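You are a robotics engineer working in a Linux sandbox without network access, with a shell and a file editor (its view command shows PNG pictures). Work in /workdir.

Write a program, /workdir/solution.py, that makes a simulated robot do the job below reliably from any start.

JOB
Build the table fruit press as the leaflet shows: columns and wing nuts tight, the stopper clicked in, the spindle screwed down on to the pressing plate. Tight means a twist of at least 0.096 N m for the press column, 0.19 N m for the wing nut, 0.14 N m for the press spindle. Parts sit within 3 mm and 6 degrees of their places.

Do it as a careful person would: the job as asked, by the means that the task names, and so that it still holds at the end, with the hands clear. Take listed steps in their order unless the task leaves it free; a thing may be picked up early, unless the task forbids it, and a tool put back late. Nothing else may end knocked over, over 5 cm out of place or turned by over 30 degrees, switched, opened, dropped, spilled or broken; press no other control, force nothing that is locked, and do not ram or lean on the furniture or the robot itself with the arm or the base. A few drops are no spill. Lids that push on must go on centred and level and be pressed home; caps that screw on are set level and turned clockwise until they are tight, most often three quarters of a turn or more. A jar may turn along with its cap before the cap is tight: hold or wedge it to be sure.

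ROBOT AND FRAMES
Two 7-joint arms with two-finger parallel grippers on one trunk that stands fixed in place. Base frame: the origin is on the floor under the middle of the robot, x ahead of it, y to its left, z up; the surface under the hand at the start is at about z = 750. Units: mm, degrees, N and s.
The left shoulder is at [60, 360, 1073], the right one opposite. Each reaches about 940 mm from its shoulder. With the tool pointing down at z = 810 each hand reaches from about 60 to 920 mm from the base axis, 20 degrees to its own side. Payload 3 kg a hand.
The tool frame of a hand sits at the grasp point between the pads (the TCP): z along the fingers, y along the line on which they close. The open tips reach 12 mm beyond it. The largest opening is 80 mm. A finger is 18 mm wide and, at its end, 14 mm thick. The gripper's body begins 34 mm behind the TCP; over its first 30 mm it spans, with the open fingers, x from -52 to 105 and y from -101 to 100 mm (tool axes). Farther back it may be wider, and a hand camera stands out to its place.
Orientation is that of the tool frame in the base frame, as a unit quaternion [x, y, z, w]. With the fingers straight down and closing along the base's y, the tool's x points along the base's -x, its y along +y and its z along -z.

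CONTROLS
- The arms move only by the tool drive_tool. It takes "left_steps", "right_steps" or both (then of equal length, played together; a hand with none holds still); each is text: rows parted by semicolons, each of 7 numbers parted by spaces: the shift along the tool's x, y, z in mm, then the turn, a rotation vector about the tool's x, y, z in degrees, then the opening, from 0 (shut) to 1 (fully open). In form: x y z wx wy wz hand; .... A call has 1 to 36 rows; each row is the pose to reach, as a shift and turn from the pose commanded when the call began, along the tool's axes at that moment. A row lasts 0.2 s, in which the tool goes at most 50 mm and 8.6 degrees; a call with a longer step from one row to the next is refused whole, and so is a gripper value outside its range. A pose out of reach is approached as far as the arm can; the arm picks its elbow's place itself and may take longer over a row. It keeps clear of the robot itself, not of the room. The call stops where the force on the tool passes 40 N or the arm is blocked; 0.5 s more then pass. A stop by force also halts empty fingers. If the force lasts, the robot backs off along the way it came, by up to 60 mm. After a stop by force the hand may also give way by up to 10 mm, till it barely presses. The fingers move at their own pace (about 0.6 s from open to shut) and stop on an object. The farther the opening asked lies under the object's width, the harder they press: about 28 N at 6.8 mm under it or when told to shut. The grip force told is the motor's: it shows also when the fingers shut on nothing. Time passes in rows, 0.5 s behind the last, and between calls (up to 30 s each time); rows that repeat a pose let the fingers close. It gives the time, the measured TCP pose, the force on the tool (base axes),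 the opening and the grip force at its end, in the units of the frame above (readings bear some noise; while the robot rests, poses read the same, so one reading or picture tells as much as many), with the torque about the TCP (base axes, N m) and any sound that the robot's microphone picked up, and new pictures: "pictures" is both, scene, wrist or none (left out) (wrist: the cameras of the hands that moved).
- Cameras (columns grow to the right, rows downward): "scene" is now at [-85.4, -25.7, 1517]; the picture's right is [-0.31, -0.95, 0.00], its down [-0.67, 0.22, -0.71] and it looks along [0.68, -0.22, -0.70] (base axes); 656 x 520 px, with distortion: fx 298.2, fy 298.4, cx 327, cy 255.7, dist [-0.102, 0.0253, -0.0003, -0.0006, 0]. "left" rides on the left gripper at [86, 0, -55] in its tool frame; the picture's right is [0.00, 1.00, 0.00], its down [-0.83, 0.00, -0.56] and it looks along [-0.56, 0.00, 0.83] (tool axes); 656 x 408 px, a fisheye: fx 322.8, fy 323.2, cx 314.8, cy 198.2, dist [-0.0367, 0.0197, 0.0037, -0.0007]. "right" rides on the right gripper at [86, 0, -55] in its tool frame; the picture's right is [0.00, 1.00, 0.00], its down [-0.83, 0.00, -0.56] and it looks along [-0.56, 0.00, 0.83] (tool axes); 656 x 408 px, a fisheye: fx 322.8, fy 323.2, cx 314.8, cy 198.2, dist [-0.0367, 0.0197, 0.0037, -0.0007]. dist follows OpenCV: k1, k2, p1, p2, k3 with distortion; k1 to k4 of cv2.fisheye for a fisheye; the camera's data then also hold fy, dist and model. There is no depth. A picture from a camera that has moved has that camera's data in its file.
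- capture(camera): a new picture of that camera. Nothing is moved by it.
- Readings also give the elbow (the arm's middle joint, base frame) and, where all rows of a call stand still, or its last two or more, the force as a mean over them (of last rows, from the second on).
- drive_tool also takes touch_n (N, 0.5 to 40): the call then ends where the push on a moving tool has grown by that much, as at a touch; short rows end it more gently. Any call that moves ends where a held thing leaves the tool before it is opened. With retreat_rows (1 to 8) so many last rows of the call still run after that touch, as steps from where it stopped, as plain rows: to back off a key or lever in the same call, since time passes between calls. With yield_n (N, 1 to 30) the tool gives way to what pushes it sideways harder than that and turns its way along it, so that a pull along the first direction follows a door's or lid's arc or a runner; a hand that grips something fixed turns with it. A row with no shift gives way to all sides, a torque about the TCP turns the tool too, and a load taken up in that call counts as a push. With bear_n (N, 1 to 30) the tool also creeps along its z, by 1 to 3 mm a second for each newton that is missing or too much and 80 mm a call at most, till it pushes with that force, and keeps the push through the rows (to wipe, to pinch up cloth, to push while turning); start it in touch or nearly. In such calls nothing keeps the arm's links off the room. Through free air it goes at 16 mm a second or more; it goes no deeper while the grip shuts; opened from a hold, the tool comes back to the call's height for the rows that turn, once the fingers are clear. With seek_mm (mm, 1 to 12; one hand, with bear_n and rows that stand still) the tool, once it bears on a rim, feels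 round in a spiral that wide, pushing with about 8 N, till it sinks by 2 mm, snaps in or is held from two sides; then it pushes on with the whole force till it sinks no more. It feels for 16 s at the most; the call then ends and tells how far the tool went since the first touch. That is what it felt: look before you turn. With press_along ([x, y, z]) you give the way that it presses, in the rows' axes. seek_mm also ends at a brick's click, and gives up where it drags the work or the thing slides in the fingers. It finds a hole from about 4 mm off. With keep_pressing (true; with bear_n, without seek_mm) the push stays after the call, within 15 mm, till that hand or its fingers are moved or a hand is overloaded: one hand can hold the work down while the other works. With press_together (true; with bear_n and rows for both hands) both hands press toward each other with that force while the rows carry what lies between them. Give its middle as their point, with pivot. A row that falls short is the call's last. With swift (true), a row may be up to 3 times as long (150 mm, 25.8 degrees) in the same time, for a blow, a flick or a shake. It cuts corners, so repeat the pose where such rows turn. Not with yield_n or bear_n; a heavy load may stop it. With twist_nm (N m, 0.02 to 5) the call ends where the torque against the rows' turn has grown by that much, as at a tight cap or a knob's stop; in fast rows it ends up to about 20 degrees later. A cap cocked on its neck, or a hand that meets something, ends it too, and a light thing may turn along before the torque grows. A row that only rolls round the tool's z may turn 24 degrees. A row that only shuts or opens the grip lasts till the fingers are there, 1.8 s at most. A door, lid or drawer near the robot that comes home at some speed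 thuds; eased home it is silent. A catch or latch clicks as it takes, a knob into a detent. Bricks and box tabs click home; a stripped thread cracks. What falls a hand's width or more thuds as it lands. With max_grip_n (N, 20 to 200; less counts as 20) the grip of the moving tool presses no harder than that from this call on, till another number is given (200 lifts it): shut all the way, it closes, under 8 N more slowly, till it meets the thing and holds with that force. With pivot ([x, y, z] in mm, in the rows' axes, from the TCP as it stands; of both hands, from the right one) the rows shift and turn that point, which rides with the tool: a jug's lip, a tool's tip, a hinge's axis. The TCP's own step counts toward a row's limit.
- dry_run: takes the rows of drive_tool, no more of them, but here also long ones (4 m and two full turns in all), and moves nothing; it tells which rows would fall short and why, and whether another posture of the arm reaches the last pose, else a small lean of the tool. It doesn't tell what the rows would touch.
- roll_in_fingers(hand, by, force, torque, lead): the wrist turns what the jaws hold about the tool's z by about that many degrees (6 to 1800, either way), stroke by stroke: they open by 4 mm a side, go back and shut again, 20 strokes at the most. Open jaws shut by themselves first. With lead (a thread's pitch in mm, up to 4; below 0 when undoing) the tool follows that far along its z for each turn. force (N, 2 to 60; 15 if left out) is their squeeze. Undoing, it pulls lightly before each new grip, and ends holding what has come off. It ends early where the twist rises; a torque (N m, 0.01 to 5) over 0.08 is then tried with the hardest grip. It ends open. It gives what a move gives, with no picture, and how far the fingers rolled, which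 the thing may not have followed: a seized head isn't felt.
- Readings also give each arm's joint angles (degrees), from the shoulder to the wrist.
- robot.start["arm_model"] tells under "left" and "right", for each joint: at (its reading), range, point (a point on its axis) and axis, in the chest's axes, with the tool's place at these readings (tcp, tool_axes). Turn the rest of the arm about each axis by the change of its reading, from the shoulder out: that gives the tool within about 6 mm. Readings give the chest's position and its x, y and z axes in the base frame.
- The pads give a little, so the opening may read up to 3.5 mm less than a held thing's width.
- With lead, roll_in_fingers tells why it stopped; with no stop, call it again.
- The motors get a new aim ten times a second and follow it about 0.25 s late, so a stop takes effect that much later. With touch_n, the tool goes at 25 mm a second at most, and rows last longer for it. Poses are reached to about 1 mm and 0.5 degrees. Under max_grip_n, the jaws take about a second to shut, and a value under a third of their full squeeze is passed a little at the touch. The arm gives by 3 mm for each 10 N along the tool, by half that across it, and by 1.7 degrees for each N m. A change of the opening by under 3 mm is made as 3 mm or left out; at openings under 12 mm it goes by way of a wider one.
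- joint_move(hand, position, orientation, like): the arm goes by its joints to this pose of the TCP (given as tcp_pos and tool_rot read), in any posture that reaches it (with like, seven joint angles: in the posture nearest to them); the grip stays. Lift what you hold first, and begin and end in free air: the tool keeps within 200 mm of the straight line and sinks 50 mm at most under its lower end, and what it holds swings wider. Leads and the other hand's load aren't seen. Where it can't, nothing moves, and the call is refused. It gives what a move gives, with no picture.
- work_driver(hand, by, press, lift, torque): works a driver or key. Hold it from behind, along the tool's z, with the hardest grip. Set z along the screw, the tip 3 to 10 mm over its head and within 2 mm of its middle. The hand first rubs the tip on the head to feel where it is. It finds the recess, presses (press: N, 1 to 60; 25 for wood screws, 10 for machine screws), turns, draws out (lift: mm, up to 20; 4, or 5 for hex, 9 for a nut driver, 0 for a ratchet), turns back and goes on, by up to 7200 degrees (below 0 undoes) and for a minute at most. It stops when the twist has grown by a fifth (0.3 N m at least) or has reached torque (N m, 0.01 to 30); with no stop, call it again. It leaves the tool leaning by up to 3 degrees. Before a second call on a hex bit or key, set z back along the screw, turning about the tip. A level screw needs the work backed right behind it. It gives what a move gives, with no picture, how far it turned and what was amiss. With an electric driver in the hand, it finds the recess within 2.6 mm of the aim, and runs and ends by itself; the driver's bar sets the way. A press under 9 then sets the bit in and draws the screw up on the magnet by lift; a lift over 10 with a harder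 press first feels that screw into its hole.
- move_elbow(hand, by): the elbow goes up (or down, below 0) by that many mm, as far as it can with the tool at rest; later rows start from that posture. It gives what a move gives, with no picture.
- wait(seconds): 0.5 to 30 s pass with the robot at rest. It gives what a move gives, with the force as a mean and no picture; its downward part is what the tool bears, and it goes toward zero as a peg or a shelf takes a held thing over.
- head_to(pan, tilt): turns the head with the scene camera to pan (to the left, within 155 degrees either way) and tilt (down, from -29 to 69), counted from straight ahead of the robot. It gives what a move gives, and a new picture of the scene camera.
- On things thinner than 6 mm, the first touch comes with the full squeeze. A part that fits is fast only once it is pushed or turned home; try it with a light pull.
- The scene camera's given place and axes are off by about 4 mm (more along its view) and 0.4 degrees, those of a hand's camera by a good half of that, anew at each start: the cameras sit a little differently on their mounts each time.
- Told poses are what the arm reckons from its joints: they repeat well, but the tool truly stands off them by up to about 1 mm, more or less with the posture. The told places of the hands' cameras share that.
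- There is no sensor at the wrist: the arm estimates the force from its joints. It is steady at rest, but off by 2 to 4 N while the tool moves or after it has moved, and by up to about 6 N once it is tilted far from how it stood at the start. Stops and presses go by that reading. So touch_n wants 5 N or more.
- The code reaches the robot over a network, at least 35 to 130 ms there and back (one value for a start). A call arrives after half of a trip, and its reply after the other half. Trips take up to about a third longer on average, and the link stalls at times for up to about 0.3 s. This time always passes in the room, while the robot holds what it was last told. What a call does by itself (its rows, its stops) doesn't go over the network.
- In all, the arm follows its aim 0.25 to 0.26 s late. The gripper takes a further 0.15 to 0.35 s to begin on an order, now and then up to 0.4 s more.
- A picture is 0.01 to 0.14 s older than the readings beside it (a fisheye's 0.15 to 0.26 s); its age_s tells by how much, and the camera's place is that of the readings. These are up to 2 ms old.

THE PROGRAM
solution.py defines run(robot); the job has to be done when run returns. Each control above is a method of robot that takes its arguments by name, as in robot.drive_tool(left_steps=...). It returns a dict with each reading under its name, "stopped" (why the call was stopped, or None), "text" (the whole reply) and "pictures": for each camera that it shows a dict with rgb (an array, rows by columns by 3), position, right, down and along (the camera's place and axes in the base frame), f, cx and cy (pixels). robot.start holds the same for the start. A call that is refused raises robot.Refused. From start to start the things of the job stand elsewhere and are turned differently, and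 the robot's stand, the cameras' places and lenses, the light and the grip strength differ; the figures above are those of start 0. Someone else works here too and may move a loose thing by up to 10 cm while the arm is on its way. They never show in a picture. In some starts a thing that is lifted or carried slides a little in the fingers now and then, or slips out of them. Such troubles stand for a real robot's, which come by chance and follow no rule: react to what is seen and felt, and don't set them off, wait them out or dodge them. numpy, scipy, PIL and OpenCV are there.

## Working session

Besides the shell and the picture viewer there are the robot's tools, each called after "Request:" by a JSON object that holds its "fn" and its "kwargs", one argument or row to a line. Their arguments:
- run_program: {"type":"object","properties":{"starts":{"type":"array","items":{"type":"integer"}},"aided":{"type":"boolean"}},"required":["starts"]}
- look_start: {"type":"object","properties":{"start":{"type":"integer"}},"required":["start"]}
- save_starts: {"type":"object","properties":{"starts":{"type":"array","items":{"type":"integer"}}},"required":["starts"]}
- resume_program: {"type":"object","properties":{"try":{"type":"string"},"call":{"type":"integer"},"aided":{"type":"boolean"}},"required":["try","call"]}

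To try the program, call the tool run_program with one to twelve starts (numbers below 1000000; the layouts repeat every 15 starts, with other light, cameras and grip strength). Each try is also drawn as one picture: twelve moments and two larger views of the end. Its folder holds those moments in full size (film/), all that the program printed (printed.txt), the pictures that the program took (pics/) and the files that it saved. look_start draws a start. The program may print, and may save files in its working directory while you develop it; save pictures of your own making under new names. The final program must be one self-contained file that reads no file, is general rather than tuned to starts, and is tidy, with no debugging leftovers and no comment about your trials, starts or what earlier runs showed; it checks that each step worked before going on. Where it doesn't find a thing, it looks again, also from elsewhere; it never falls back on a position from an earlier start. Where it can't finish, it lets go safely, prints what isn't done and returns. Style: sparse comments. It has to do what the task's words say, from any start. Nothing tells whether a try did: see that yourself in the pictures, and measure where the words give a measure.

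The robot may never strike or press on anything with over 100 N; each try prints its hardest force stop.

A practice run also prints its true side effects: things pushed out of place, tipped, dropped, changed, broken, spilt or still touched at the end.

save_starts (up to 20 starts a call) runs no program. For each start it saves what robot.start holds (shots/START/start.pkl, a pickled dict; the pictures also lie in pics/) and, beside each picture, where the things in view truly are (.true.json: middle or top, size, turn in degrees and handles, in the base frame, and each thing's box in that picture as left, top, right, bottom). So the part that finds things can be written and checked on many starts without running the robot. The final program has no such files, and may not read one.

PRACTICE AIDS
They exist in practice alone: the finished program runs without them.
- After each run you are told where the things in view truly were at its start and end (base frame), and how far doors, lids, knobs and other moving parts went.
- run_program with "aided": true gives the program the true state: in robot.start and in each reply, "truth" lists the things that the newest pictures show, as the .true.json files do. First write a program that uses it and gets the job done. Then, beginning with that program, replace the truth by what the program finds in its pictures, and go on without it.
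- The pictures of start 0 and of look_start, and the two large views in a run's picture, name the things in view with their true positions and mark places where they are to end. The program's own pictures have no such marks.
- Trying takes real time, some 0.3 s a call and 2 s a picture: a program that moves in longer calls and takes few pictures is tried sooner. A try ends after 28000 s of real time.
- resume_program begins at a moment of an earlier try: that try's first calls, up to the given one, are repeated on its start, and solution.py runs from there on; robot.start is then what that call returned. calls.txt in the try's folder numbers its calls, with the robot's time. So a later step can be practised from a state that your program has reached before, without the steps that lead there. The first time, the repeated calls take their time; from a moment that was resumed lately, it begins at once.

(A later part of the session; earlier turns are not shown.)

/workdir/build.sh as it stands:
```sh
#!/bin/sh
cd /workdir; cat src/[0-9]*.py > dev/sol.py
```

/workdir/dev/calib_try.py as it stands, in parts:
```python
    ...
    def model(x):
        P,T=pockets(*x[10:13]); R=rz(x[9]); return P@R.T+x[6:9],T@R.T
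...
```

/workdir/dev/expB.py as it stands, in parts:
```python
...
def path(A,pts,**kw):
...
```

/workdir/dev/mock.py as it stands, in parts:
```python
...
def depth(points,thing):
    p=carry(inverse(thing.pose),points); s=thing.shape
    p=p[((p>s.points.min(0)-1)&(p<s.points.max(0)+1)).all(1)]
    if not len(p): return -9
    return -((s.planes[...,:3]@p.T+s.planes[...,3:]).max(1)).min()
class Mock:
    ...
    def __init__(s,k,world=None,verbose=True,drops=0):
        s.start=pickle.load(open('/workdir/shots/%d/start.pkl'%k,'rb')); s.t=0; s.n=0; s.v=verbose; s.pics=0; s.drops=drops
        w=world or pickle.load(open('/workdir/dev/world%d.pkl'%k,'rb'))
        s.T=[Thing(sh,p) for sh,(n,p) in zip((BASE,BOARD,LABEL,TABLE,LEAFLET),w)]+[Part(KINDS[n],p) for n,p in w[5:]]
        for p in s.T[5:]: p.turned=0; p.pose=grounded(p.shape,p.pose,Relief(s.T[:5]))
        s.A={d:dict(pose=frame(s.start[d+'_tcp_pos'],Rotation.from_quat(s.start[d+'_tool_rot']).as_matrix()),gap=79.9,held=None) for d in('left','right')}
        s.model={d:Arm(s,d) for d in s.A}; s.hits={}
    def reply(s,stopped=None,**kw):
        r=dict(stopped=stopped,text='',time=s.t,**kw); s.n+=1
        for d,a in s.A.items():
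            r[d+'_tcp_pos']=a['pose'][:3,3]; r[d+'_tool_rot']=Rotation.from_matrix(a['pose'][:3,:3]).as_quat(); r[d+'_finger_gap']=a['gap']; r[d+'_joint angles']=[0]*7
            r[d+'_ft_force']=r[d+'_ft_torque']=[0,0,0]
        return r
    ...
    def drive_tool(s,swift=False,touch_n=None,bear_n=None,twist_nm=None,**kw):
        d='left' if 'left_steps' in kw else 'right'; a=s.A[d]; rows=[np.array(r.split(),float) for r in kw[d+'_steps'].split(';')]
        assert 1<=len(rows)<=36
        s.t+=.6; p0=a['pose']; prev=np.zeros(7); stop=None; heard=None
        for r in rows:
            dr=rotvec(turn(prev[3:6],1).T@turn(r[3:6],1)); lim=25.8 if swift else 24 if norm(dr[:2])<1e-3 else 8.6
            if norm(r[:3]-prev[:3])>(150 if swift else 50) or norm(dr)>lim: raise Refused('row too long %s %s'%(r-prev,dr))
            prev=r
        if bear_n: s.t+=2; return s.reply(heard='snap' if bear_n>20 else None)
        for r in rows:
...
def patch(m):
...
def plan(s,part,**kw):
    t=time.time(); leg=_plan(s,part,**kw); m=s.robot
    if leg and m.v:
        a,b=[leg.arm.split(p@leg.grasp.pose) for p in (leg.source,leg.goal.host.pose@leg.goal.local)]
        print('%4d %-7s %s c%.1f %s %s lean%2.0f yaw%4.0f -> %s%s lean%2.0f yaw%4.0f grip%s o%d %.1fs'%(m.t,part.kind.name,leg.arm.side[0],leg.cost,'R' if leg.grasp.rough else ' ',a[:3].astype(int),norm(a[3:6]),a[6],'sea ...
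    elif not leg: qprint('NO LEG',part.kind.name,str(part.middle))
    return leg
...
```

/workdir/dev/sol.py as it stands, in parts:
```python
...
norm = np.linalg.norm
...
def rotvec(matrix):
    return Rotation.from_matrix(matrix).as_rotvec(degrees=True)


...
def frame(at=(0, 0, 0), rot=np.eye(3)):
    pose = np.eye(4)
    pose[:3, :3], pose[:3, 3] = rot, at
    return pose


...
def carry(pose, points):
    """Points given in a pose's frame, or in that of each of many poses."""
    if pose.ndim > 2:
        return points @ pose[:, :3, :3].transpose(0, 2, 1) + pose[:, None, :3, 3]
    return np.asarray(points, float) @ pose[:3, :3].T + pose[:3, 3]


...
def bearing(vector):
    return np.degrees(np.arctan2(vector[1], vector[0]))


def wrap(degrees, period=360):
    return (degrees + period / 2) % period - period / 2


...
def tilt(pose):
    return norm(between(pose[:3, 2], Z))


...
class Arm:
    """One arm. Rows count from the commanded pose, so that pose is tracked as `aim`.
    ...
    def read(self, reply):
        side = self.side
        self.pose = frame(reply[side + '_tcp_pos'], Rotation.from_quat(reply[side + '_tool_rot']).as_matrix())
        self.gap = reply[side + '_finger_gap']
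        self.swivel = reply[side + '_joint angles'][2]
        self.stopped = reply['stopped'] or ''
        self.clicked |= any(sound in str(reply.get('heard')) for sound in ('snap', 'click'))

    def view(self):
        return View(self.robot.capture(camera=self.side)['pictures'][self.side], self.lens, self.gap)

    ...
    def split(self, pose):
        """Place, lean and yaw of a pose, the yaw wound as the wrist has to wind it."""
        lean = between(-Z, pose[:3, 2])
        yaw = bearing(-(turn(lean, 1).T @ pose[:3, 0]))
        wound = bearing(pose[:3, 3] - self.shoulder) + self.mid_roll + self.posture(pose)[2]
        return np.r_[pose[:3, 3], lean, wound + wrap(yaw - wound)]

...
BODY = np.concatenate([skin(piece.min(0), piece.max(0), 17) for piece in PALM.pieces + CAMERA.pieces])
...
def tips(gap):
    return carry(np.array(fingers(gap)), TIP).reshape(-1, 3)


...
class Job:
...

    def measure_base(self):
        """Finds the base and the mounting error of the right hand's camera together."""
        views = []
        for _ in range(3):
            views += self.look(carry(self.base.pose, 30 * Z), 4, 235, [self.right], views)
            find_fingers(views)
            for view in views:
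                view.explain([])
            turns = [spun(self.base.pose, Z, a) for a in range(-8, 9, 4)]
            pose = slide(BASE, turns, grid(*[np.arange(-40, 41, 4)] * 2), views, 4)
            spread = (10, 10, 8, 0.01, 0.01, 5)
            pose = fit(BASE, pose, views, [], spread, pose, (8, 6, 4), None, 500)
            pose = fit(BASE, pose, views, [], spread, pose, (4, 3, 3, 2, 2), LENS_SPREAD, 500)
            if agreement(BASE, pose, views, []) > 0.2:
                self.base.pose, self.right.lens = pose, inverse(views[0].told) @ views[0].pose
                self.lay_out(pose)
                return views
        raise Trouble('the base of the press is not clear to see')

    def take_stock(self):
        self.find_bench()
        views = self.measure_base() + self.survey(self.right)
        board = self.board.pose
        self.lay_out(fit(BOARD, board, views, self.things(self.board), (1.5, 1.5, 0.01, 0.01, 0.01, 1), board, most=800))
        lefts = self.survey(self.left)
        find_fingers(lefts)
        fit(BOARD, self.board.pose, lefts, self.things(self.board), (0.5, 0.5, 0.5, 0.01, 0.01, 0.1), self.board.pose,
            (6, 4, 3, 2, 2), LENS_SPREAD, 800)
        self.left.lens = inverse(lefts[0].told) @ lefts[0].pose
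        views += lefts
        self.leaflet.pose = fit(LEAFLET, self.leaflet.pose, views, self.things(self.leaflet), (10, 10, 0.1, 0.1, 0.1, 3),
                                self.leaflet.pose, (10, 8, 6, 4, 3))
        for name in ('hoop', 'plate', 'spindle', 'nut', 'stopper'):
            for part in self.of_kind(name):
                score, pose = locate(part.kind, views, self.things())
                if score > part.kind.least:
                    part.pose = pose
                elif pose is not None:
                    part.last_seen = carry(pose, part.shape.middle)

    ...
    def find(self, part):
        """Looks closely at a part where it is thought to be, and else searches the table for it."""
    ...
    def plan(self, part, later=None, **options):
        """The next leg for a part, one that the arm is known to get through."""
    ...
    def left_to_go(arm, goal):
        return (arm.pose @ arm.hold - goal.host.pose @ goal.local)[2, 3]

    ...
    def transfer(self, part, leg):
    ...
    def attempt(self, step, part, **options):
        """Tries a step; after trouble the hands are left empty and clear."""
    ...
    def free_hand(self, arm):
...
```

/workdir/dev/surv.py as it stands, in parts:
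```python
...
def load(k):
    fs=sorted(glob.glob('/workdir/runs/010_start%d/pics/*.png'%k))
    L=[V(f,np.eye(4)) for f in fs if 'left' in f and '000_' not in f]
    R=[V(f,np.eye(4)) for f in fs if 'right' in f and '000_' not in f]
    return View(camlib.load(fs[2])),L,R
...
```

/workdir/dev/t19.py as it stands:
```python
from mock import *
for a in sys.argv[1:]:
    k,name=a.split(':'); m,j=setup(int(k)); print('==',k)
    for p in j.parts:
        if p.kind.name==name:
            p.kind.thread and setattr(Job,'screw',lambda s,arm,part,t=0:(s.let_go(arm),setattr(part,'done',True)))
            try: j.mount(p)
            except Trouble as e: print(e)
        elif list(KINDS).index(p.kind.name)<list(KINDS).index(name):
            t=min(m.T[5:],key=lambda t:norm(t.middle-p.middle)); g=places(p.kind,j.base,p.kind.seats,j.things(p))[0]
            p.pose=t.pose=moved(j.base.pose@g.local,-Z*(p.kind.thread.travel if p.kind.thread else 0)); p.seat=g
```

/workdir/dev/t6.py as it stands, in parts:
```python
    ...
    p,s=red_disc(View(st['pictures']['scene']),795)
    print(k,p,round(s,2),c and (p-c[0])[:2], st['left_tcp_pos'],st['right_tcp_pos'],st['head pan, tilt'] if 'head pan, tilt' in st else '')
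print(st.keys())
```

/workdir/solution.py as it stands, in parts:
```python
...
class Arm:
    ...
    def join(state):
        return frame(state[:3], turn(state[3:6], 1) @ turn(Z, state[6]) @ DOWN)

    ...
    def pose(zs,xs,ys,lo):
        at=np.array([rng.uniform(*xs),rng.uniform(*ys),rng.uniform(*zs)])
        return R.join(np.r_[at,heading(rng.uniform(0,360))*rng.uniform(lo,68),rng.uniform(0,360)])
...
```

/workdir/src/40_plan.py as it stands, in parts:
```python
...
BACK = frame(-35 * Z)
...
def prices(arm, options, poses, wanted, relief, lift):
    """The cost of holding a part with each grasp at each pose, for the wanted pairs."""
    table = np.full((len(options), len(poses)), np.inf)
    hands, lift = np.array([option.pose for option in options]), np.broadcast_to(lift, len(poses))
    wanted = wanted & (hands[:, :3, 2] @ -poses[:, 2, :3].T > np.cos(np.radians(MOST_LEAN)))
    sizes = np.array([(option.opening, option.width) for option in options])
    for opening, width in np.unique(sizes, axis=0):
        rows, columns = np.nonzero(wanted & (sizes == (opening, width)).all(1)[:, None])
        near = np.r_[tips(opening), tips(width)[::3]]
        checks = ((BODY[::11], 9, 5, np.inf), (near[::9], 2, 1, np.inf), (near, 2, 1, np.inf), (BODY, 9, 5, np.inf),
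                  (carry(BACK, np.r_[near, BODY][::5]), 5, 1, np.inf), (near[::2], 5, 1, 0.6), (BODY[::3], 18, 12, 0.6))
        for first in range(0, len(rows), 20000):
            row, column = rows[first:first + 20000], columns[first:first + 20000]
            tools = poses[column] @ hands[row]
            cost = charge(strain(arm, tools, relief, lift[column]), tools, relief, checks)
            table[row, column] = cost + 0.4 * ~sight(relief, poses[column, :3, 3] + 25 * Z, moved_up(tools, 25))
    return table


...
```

```bash
cd /workdir; (timeout 570 python3 dev/mock.py 7 9 12 > /tmp/a.txt &  timeout 570 python3 dev/mock.py 11 13 5 > /tmp/b.txt; wait); cat /tmp/a.txt /tmp/b.txt | grep -v '^.... slat    . c[01]\|^.... column  r c0'
```

```text
== layout 11
  46 stopper r c10.0 R [ 580 -547  764] lean 3 yaw  48 -> spot[ 570 -491  776] lean 4 yaw -30 grip[ 0.  7. 14.] o11 8.8s
  64 stopper r c4.6   [ 588 -500  779] lean33 yaw 150 -> seat[ 549 -105  813] lean53 yaw 150 grip[ 0.  8. 34.] o12 0.3s
 418 hoop    l c0.3   [767 276 785] lean 9 yaw -35 -> seat[ 558 -109  870] lean 0 yaw   0 grip[70.  0. 16.] o12 0.3s
 445 plate   r c0.2   [ 721 -416  848] lean 0 yaw  44 -> seat[ 628 -109  872] lean 0 yaw  60 grip[ 0.  0. 87.] o11 0.4s
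 464 bar     r c3.3   [ 777 -181  787] lean 8 yaw  90 -> seat[ 628 -181  910] lean 7 yaw  90 grip[  0. -72.  16.] o12 0.4s
 485 nut     r c0.2   [ 495 -266  775] lean 0 yaw -14 -> seat[ 628 -214  933] lean 0 yaw  60 grip[ 0.  0. 14.] o12 0.2s
 582 nut     r c15.3 R [ 517 -544  766] lean43 yaw -68 -> spot[ 499 -499  779] lean49 yaw  37 grip[ 1. -9. 10.] o12 9.1s
 605 nut     r c0.2   [ 505 -494  775] lean 0 yaw -60 -> seat[627  -4 933] lean 0 yaw  90 grip[ 0.  0. 14.] o12 0.2s
 705 spindle r c7.8 R [ 812 -418  777] lean20 yaw  -9 -> stand[ 609 -406  809] lean60 yaw 113 grip[-1.  8. 47.] o12 0.5s
 721 spindle r c0.1   [ 612 -413  837] lean 0 yaw  15 -> seat[ 628 -109  972] lean 0 yaw  75 grip[ 0.  0. 75.] o12 0.1s
The press is built.
sim 805 calls 425 pics 111 cpu 61
== layout 13
  42 stopper l c4.0   [506  52 768] lean44 yaw-104 -> seat[602  -9 817] lean37 yaw  -7 grip[ 2.  5. 37.] o12 0.6s
 391 hoop    l c0.3   [768 383 780] lean 8 yaw   2 -> seat[609 -10 871] lean 0 yaw   0 grip[-70.   0.  16.] o12 0.3s
 416 plate   r c0.2   [ 658 -411  849] lean 0 yaw  42 -> seat[679 -10 873] lean 0 yaw  60 grip[ 0.  0. 87.] o11 0.4s
 434 bar     r c5.2   [829 -83 791] lean23 yaw  90 -> seat[679 -83 914] lean22 yaw  90 grip[  0. -73.  20.] o12 0.3s
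 455 nut     r c0.2   [ 791 -260  775] lean 0 yaw 139 -> seat[ 679 -115  933] lean 0 yaw  45 grip[ 0.  0. 14.] o12 0.2s
 558 nut     l c15.3 R [ 513 -281  766] lean57 yaw-170 -> spot[ 549 -285  778] lean43 yaw -31 grip[ 0. 10.  9.] o12 16.7s
 586 nut     r c0.6   [ 557 -290  775] lean 0 yaw  60 -> seat[679  94 933] lean 0 yaw  60 grip[ 0.  0. 14.] o12 0.3s
 687 spindle r c7.9 R [ 845 -170  779] lean25 yaw  53 -> stand[ 659 -308  809] lean60 yaw 127 grip[ 1.  8. 46.] o12 0.5s
 703 spindle r c0.1   [ 664 -315  838] lean 0 yaw  45 -> seat[679 -10 973] lean 0 yaw  75 grip[ 0.  0. 75.] o12 0.1s
sim 789 calls 409 pics 105 cpu 57
== layout 5
  49 stopper r c5.1   [ 739 -521  779] lean26 yaw -37 -> seat[ 651 -154  813] lean60 yaw 150 grip[ 0.  9. 33.] o12 0.3s
 349 slat    l c2.3   [706  30 846] lean30 yaw  90 -> seat[ 712 -205  866] lean30 yaw-198 grip[ 0.  1. 81.] o11 0.2s
 404 hoop    l c0.4   [782 178 778] lean 7 yaw-128 -> seat[ 659 -158  870] lean 7 yaw-180 grip[-70.   0.  16.] o12 0.3s
 432 plate   r c1.7   [ 910 -510  848] lean22 yaw 170 -> seat[ 729 -157  872] lean23 yaw  75 grip[ 1.  0. 87.] o11 0.3s
 450 bar     r c7.0   [ 878 -231  789] lean11 yaw  91 -> seat[ 729 -230  912] lean 7 yaw  90 grip[  0. -72.  18.] o12 0.3s
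 471 nut     r c0.2   [ 601 -481  775] lean 2 yaw -28 -> seat[ 729 -263  932] lean 0 yaw  45 grip[ 0.  0. 14.] o12 0.2s
 568 nut     r c9.3 R [ 569 -378  764] lean15 yaw  -6 -> spot[ 611 -547  780] lean51 yaw -50 grip[ 2.  7. 14.] o12 4.0s
 588 nut     r c0.2   [ 608 -544  775] lean 0 yaw  60 -> seat[729 -53 932] lean 0 yaw  60 grip[ 0.  0. 14.] o12 0.2s
 688 spindle r c13.7 R [ 893 -354  777] lean17 yaw  30 -> spot[ 782 -512  777] lean17 yaw -90 grip[ 1.  7. 43.] o12 2.0s
 707 spindle r c7.7 R [ 782 -514  778] lean34 yaw  90 -> stand[ 712 -455  808] lean52 yaw 105 grip[-0.  8. 46.] o12 0.5s
 723 spindle r c0.1   [ 714 -463  837] lean 0 yaw  15 -> seat[ 729 -158  972] lean 0 yaw  60 grip[ 0.  0. 75.] o12 0.2s
sim 809 calls 417 pics 108 cpu 47
```

```bash
cd /workdir; cat > dev/t20.py <<'E'
from mock import *
import mock
_h=Mock.hit
def hit(s,a,b,dp):
    if dp>.4:
        A=s.A['right']; pts=np.r_[tips(A['gap']),BODY]; t=[t for t in s.T[5:] if t.kind.name==b][0]
        print('at',s.model['right'].split(A['pose']),[p for p in pts if depth(carry(A['pose'],p[None]),t)>0])
    _h(s,a,b,dp)
Mock.hit=hit
sys.argv=['','3:spindle']; exec(open('/workdir/dev/t19.py').read())
E
python3 dev/t20.py | head -20;  timeout 200 python3 -u dev/mock.py 7 | grep -v '^.... slat    . c[01]\|^.... column  r c0'
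```

```text
== 3
  46 spindle r c9.6 R [ 724 -364  778] lean41 yaw 164 -> stand[ 615 -473  809] lean45 yaw  91 grip[-0.  8. 47.] o12 0.5s
at [ 702.17 -357.93  846.35  -11.54  -39.06    0.    163.55] [array([ -22.,  -68., -100.])]
   HIT hand bar 2.0 call 21 ['pick', 'travel', 'go', 'drive']
  63 spindle r c0.1   [ 615 -464  837] lean 0 yaw   0 -> seat[ 629 -160  972] lean 0 yaw  60 grip[ 0.  0. 75.] o12 0.1s
== layout 7
  47 stopper r c10.2   [ 719 -272  778] lean19 yaw -81 -> spot[ 507 -421  778] lean19 yaw  90 grip[ 0.  7. 31.] o12 7.6s
  68 stopper r c4.5   [ 507 -423  779] lean33 yaw  90 -> seat[551 -55 814] lean52 yaw 150 grip[-0.  8. 34.] o12 0.3s
 416 hoop    l c0.3   [688 168 778] lean 0 yaw-134 -> seat[699 -59 871] lean 0 yaw   0 grip[-70.   0.  16.] o12 0.4s
 440 plate   r c0.2   [ 722 -429  849] lean 0 yaw  33 -> seat[629 -59 873] lean 0 yaw  60 grip[ 0.  0. 87.] o11 0.4s
 459 bar     r c3.2   [ 778 -131  788] lean 0 yaw  90 -> seat[ 629 -131  911] lean 0 yaw  90 grip[  0. -72.  16.] o12 0.3s
 479 nut     r c0.2   [ 683 -332  775] lean 0 yaw 125 -> seat[629  45 933] lean 0 yaw  75 grip[ 0.  0. 14.] o12 0.2s
 580 nut     r c22.8 R [ 466 -404  763] lean 2 yaw  11 -> spot[ 505 -551  763] lean 2 yaw  14 grip[-0.  6.  9.] o12 8.0s
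 599 nut     r c14.3 R [ 503 -552  766] lean49 yaw  30 -> spot[ 547 -453  778] lean51 yaw -60 grip[ 0. 10.  9.] o12 9.6s
 621 nut     r c0.1   [ 542 -444  775] lean 0 yaw  30 -> seat[ 629 -164  933] lean 0 yaw  90 grip[ 0.  0. 14.] o12 0.2s
 719 spindle r c9.0 R [ 812 -289  779] lean43 yaw  96 -> stand[ 614 -372  809] lean45 yaw  89 grip[ 2.  8. 46.] o12 0.5s
 736 spindle r c0.1   [ 614 -364  838] lean 0 yaw  15 -> seat[629 -59 973] lean 0 yaw  75 grip[ 0.  0. 75.] o12 0.1s
The press is built.
sim 820 calls 435 pics 115 cpu 79
```

```bash
cd /workdir; python3 - <<'E'
def sub(f,a,b,n=1):
    s=open(f).read(); assert s.count(a)>=1,(f,a); open(f,'w').write(s.replace(a,b) if n==0 else s.replace(a,b,n))
p='src/40_plan.py'
sub(p,"(carry(BACK, np.r_[near, BODY][::5]), 5, 1, np.inf), (near[::2], 5, 1, 0.6), (BODY[::3], 18, 12, 0.6))","(carry(BACK, near[::3]), 5, 1, np.inf), (carry(BACK, BODY), 9, 5, np.inf),\n                  (near[::2], 5, 1, 0.6), (BODY[::3], 18, 12, 0.6))")
E
sh build.sh; (timeout 240 python3 -u dev/mock.py 9 > /tmp/a.txt &  timeout 240 python3 -u dev/mock.py 12 > /tmp/b.txt; wait); cat /tmp/a.txt /tmp/b.txt | grep -v '^.... slat    . c[01]\|^.... column  r c0'
```

```text
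== layout 9
  46 stopper r c5.5   [ 520 -463  779] lean48 yaw -39 -> seat[ 551 -158  814] lean37 yaw -15 grip[-0.  8. 34.] o12 0.3s
 393 hoop    l c0.2   [690 102 779] lean 1 yaw -89 -> seat[ 560 -160  871] lean 0 yaw-180 grip[-70.   0.  16.] o12 0.5s
 417 plate   r c0.3   [ 650 -601  844] lean 8 yaw  61 -> seat[ 630 -160  873] lean 8 yaw  60 grip[ 0.  0. 87.] o11 0.5s
 437 bar     r c3.2   [779 -88 788] lean 0 yaw  90 -> seat[630 -88 911] lean 0 yaw  90 grip[ 0. 72. 16.] o12 0.5s
 458 nut     r c0.7   [ 490 -253  775] lean 1 yaw  92 -> seat[630 -55 933] lean 0 yaw  75 grip[ 0.  0. 14.] o12 0.2s
 557 nut     r c0.2   [ 770 -395  775] lean 0 yaw 123 -> seat[ 630 -265  933] lean 0 yaw  60 grip[ 0.  0. 14.] o12 0.2s
 654 spindle r c12.3 R [ 763 -536  776] lean 0 yaw  44 -> spot[ 754 -515  779] lean 9 yaw -91 grip[ 1.  9. 45.] o12 6.0s
   HIT spindle fixed1 4.2 call 350 ['transfer', 'pick', 'fingers', 'drive']
 672 spindle r c7.7 R [ 752 -516  779] lean34 yaw  90 -> stand[ 612 -457  809] lean52 yaw 105 grip[-0.  8. 46.] o12 0.5s
 688 spindle r c0.1   [ 614 -465  838] lean 0 yaw  15 -> seat[ 630 -160  973] lean 0 yaw  60 grip[ 0.  0. 75.] o12 0.2s
The press is built.
sim 772 calls 409 pics 107 cpu 38
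== layout 12
NO LEG stopper [ 574.01 -438.08  775.54]
stopper: no hand gets at it
```

```bash
cd /workdir; python3 - <<'E'
import pickle,numpy as np
for k in range(15):
    s=pickle.load(open('shots/%d/start.pkl'%k,'rb')); print(k,s['left_tcp_pos'],s['right_tcp_pos'])
import json
for r in ('011_start30','011_start45'):
    print(json.load(open('runs/%s/pics/000_left.json'%r))['position'])
E
cat > dev/wrap.py <<'E'


# ======================= development wrapper (not part of the final program)
import pickle as _pk, time as _tm, traceback as _tb
np.set_printoptions(suppress=True, precision=1, linewidth=200)
_LOG = open('log.txt', 'w', buffering=1); _EV = []; _S = dict(n=0, t=0, t0=_tm.time(), truth=None)
_NAMES = {id(v): k for k, v in list(globals().items()) if isinstance(v, Shape)}
def log(*a): _LOG.write('%4d %6.1f ' % (_S['n'], _S['t']) + ' '.join(str(x) for x in a) + '\n')
_print = print
def print(*a): log('PRINT', *a); _print(int(_S['t']), *a)
class _Cap(BaseException): pass
class _Proxy:
    def __init__(s, r): s.r, s.start, s.Refused = r, r.start, r.Refused
    def __getattr__(s, name):
        def call(**kw):
            if _S['t'] > CAP: raise _Cap()
            who = [f.name for f in _tb.extract_stack()[:-1] if f.name not in ('drive', 'move', 'shift', 'w', '<module>')][-2:]
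            try: r = getattr(s.r, name)(**kw)
            except s.Refused as e: _S['n'] += 1; log('  REFUSED', name, who, e, str(kw)[:600]); raise
            _S['n'] += 1; _S['t'] = r.get('time', _S['t'])
            side = 'left' if 'left_steps' in kw or 'left' in (kw.get('hand'), kw.get('camera')) else 'right'
            if name == 'capture': _S['truth'] = r.get('truth'); log('  .capture', side)
            elif name == 'dry_run': log('  .dry', side, r['text'][:230])
            else:
                q = frame(r[side + '_tcp_pos'], Rotation.from_quat(r[side + '_tool_rot']).as_matrix()); a = _S['job'].arms[side == 'left']
                sp = a.split(q); rows = kw.get(side + '_steps', '').count(';') + 1
                log('  .%s %s/%s n%d' % (side[0], *who, rows), sp[:3], 'L%.0f Y%.0f' % (norm(sp[3:6]), sp[6]), 'g%.1f' % r[side + '_finger_gap'], 'F', np.array(r[side + '_ft_force']).round(), 'T%.2f' % r[side + '_ft_torque'][2],
                    'q', [int(x) for x in r[side + '_joint angles'][2::2]], (r['stopped'] or '')[:110], r.get('heard') or '', r.get('fingers rolled') or '')
            return r
        return call
def _pp(p): return 'None' if p is None else '%s t%.1f y%.0f' % (p[:3, 3], tilt(p), bearing(p[:3, 0]))
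def _true(shape, pose):
    nm = _NAMES[id(shape)].lower(); c = carry(pose, shape.middle)
    ts = [t for t in _S['truth'] or [] if nm in t['name'] and norm(t['centre'] - c) < 150]
    if not ts: return ''
    t = min(ts, key=lambda t: norm(t['centre'] - c)); return '| est-true %s tilt %s' % (c - t['centre'], t['tilt'])
def _ev(tag, shape, views, things, p0, p1, score):
    _EV.append(dict(tag=tag, n=_S['n'], shape=_NAMES[id(shape)], views=[(getattr(v, 'n', 0), getattr(v, 'side', 'scene'), v.pose, v.gap) for v in views],
                    things=[(_NAMES[id(t.shape)], t.pose) for t in things], p0=p0, p1=p1, score=score))
    log('EV%d' % (len(_EV) - 1), tag, _NAMES[id(shape)], '%.2f' % score, _pp(p1), '' if p0 is None or p1 is None else 'd%s r%s' % ((p1 - p0)[:3, 3], rotvec(p1[:3, :3] @ p0[:3, :3].T)), '' if p1 is None else _true(shape, p1))
def _caller(): return [f.name for f in _tb.extract_stack() if f.name != 'w'][-2]
_view, _refit, _locate, _fit, _agree = Arm.view, refit, locate, fit, agreement
def w(s): v = _view(s); v.n, v.side = _S['n'], s.side; return v
Arm.view = w
def w(shape, pose, views, things, *a): r = _refit(shape, pose, views, things, *a); _ev(_caller(), shape, views, things, pose, r[1], r[0]); return r
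refit = w
def w(kind, views, things, *a): r = _locate(kind, views, things, *a); _ev(_caller(), kind.shape, views, things, None, r[1], r[0]); return r
locate = w
def w(shape, pose, views, things, *a, **k):
    r = _fit(shape, pose, views, things, *a, **k); c = _caller()
    if c not in ('refit', 'polish', '<listcomp>'): _ev('fit:' + c, shape, views, things, pose, r, 0)
    return r
fit = w
def w(*a):
    r = _agree(*a); c = _caller()
    if c in ('pick', 'measure_base'): log('agreement %.2f' % r)
    return r
agreement = w
def _trace(name):
    f = getattr(Job, name)
    def w(s, *a, **k):
        log('>', name, *[x.kind.name for x in a if isinstance(x, Part)]); r = f(s, *a, **k)
        if name == 'plan' and r:
            a, b = [r.arm.split(p @ r.grasp.pose) for p in (r.source, r.goal.host.pose @ r.goal.local)]
            log('LEG %s c%.1f %s %s L%.0f Y%.0f -> %s%s L%.0f Y%.0f grip%s w%.1f short%s' % (r.arm.side, r.cost, 'R' if r.grasp.rough else '', a[:3], norm(a[3:6]), a[6], 'seat' if r.goal.host is s.base else 'stand' if r.goal.depth else 'spot', b[:3], norm(b[3:6]), b[6], r.grasp.pose[:3, 3], r.grasp.width, r.grasp.short))
        if name in ('enter', 'confirm'): log('<', name, r, '' if name != 'enter' else 'left %.1f' % s.left_to_go(*a))
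        if name == 'take_stock': log('lens', [(x.lens[:3, 3], rotvec(x.lens[:3, :3])) for x in s.arms])
        if name in ('mount', 'take_stock'): _pk.dump(_EV, open('events.pkl', 'wb')); log('real', int(_tm.time() - _S['t0']))
        return r
    setattr(Job, name, w)
for _n in 'take_stock make_room mount find plan pick put enter confirm screw screw_on click_in clear_round set_aside lay_down review'.split(): _trace(_n)
_init = Job.__init__
def w(s, r): _S['job'] = s; _init(s, r)
Job.__init__ = w
def stage(job, part):
    ready = []
    def step(part):
        if not part.in_stand: job.find(part)
        leg = job.plan(part)
        if not leg or leg.goal.host is job.base: ready.append(1)
        else: job.transfer(part, leg)
    for _ in range(6):
        if not ready: job.attempt(step, part)
_run = run
def run(robot):
    try: (script or _run)(_Proxy(robot))
    except _Cap: print('time cap')
    except Exception: log(_tb.format_exc()); print(_tb.format_exc()[-500:])
    _pk.dump(_EV, open('events.pkl', 'wb'))
CAP, script = 1400, None
E
python3 - <<'E'
import pickle
t={k:tuple(pickle.load(open('/workdir/shots/%d/start.pkl'%k,'rb'))['left_tcp_pos']) for k in range(15)}
open('/workdir/dev/lay.py','w').write('_LAY=%r\ndef layout(robot): return min(_LAY,key=lambda k:norm(np.subtract(_LAY[k],robot.start["left_tcp_pos"])))\n'%t)
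E
cat > dev/scrA.py <<'E'
CAP=340
def script(robot):
    k=layout(robot); job=Job(robot); job.take_stock(); K=job.of_kind
    if k in (5,7,11,13): todo=[(Job.mount,K('stopper')[0])]+[(stage,p) for p in K('nut') if p.pose is None or tilt(p.pose)>30]+[(stage,K('spindle')[0])]+[(Job.mount,p) for p in K('slat')[:2]]
    elif k in (1,2,12,14): todo=[(Job.mount,K('stopper')[0]),(stage,K('spindle')[0])]+[(Job.mount,p) for p in K('slat')[:5]+K('hoop')+K('plate')]
    else: todo=[(Job.mount,p) for p in K('column')+K('bar')+K('nut')[:1]]
    for f,p in todo:
        try: f(job,p)
        except Exception:
            log(_tb.format_exc()); print(_tb.format_exc()[-200:])
            for a in job.arms: job.free_hand(a)
E
cat > mk.sh <<'E'
#!/bin/sh
# usage: mk.sh [script]  -> solution.py with the dev wrapper
cd /workdir; sh build.sh; cat dev/sol.py dev/wrap.py dev/lay.py $1 > solution.py; python3 -c "import solution"; rm -f log.txt
E
sh mk.sh dev/scrA.py
cat > dev/t21.py <<'E'
import sys; sys.path.insert(0,'/workdir'); sys.path.insert(0,'/workdir/dev')
import os; os.chdir('/tmp')
import solution; sys.modules['sol']=solution
import mock
m=mock.Mock(int(sys.argv[1]),verbose=False); mock.patch(m); solution.run(m)
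E
python3 dev/t21.py 3; head -c 2500 /tmp/log.txt
```

```text
0 [579.3, 162.6, 1099.9] [537.2, -344.1, 1044.3]
1 [467.0, 261.7, 1050.4] [552.7, -262.7, 1060.5]
2 [502.0, 265.3, 1084.6] [597.7, -247.5, 1037.3]
3 [534.6, 170.2, 1090.6] [603.5, -345.9, 1057.6]
4 [559.4, 120.3, 1017.2] [480.3, -289.1, 1119.4]
5 [614.9, 265.0, 1020.2] [600.6, -269.1, 1059.9]
6 [488.8, 186.2, 1050.1] [579.1, -194.6, 1116.6]
7 [462.4, 263.3, 1118.7] [600.5, -212.0, 1014.4]
8 [601.5, 190.3, 1091.6] [608.6, -246.0, 1038.1]
9 [523.5, 110.0, 1105.0] [475.9, -321.6, 1099.3]
10 [504.7, 175.5, 1080.9] [538.5, -182.4, 1100.2]
11 [595.4, 176.6, 1069.8] [472.4, -249.6, 1020.4]
12 [527.4, 275.9, 1092.3] [536.0, -217.4, 1036.7]
13 [495.8, 298.2, 1041.1] [561.9, -177.8, 1041.4]
14 [626.3, 227.5, 1111.8] [597.9, -341.8, 1089.1]
[320.7, 55.2, 1112.9]
[392.6, 80.7, 1103.7]
41 ~~~~~~~~~~~~~~~~~~~~~~~~~~~~~~~~~~~~~~~~~~~~~~~~~~~~~~~~~~~~~~~~~~~~~~~~~~~~~~~~~~~~~~~~~~~~~~~~~~~~~~~~~~~~~~~~~~~~~~~~~~~~~~~~~~~~~~~~~
TypeError: %d format: a real number is required, not function

   0    0.0 > take_stock
   1    2.6   .l park/go n10 [ 380.  540. 1100.] L0 Y-0 g80.0 F [0 0 0] T0.00 q [0, 0, 0]   
   2    4.8   .r travel/go n8 [ 585.27 -181.98  931.23] L0 Y15 g80.0 F [0 0 0] T0.00 q [0, 0, 0]   
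   3    4.8   .capture right
   4    7.0   .r travel/go n8 [ 653.15 -210.1   931.23] L0 Y120 g80.0 F [0 0 0] T0.00 q [0, 0, 0]   
   5    7.0   .capture right
   6    9.0   .r travel/go n7 [ 670.1  -146.85  931.23] L0 Y210 g80.0 F [0 0 0] T0.00 q [0, 0, 0]   
   7    9.0   .capture right
   8   13.0   .r travel/go n17 [ 606.85 -129.9   931.23] L0 Y-60 g80.0 F [0 0 0] T0.00 q [0, 0, 0]   
   9   13.0   .capture right
  10   15.0   .r travel/go n7 [ 772.28 -132.37  921.33] L0 Y-60 g80.0 F [0 0 0] T0.00 q [0, 0, 0]   
  11   15.0   .capture right
  12   16.6   .r travel/go n5 [ 745.98 -297.01  921.34] L0 Y-75 g80.0 F [0 0 0] T0.00 q [0, 0, 0]   
  13   16.6   .capture right
  14   18.2   .r travel/go n5 [ 760.64 -465.15  921.34] L0 Y-90 g80.0 F [0 0 0] T0.00 q [0, 0, 0]   
  15   18.2   .capture right
  16   19.8   .r travel/go n5 [ 665.13 -577.33  921.34] L0 Y-105 g80.0 F [0 0 0] T0.00 q [0, 0, 0]   
  17   19.8   .capture right
  18   21.4   .r travel/go n5 [ 540.62 -455.79  921.34] L0 Y-90 g80.0 F [0 0 0] T0.00 q [0, 0, 0]   
  19   21.4   .capture right
  20   23.0   .r travel/go n5 [ 525.98 -297.65  921.34] L0 Y-75 g80.0 F [0 0 0] T0.00 q [0, 0, 0]   
  21   23.0   .capture right
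  22   24.6   .r travel/go n5 [ 460.94 -141.94  921.34] L0 Y-45 g80.0 F [0 0 0] T0.00 q [0, 0, 0]   
  23   24.6   .capture right
  24   27.6   .r park/go n12 [ 380. -540. 1100.] L0 Y-0 g80.0 F [0 0 0] T0.00 q [0, 0, 0]   
  25   30.6   .l travel/go n12 [540.18 158.72 921.39] L0 Y-45 g80.0 F [0 0 0] T0.00 q [0, 0, 0]   
  26   30.6   .capture left
  27   32.0   .l travel/go n4 [501.79  37.32 921.37] L0 Y-60 g80.0 F [0 0 0] T0.00 q [0, 0, 0]   
  28   32.0   .capture left
  29   33.8   .l travel/go n6 [731.83  17.8  921.35] L0 Y-60 g80.0 F [0 0 0] T0.00 q [0, 0, 0]   
  30   33.8   .capture left
  31   35.4   .l travel/go n5 [720.08 209.09 921.38] L0 Y-45 g80.0 F [0 0 0] T0.00 q [0, 0, 0]   
  32   35.4   .capture left
  33   37.8   .l travel/go n9 [631.74 154.18 921.39] L0 Y-165 g80.0 F [0 0 0] T0.00 q [0, 0, 0]   
  34   37.8   .capture left
  34   37.8 lens [(array([0., 0., 0.]), array([0., 0., 0.])), (array([0., 0., 0.]), array([0., 0., 0.]))]
  34   37.8 real 1
  34   37.8 > mount column
  34   37.8 > plan column
  35   41.4   .l park/go n15 [ 380.  540. 1100.]
```

```bash
cd /workdir; sed -i "s/leg=_plan(s,part,\*\*kw); m=s.robot/leg=_plan(s,part,**kw); m=vars(s.robot).get('r',s.robot)/" dev/mock.py; python3 dev/t21.py 3; python3 dev/t21.py 7; python3 dev/t21.py 2; grep -v '  \.' /tmp/log.txt | tail -5
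```

```text
64    HIT reach (391, 3, -164) 1.0 call 31 []
64    HIT reach (402, -3, -164) 1.0 call 31 []
 214  252.4 > enter
 216  254.8 < enter True left 0.2
 218  257.2 > confirm plate
 219  257.2 < confirm True 
 219  257.2 real 12
```

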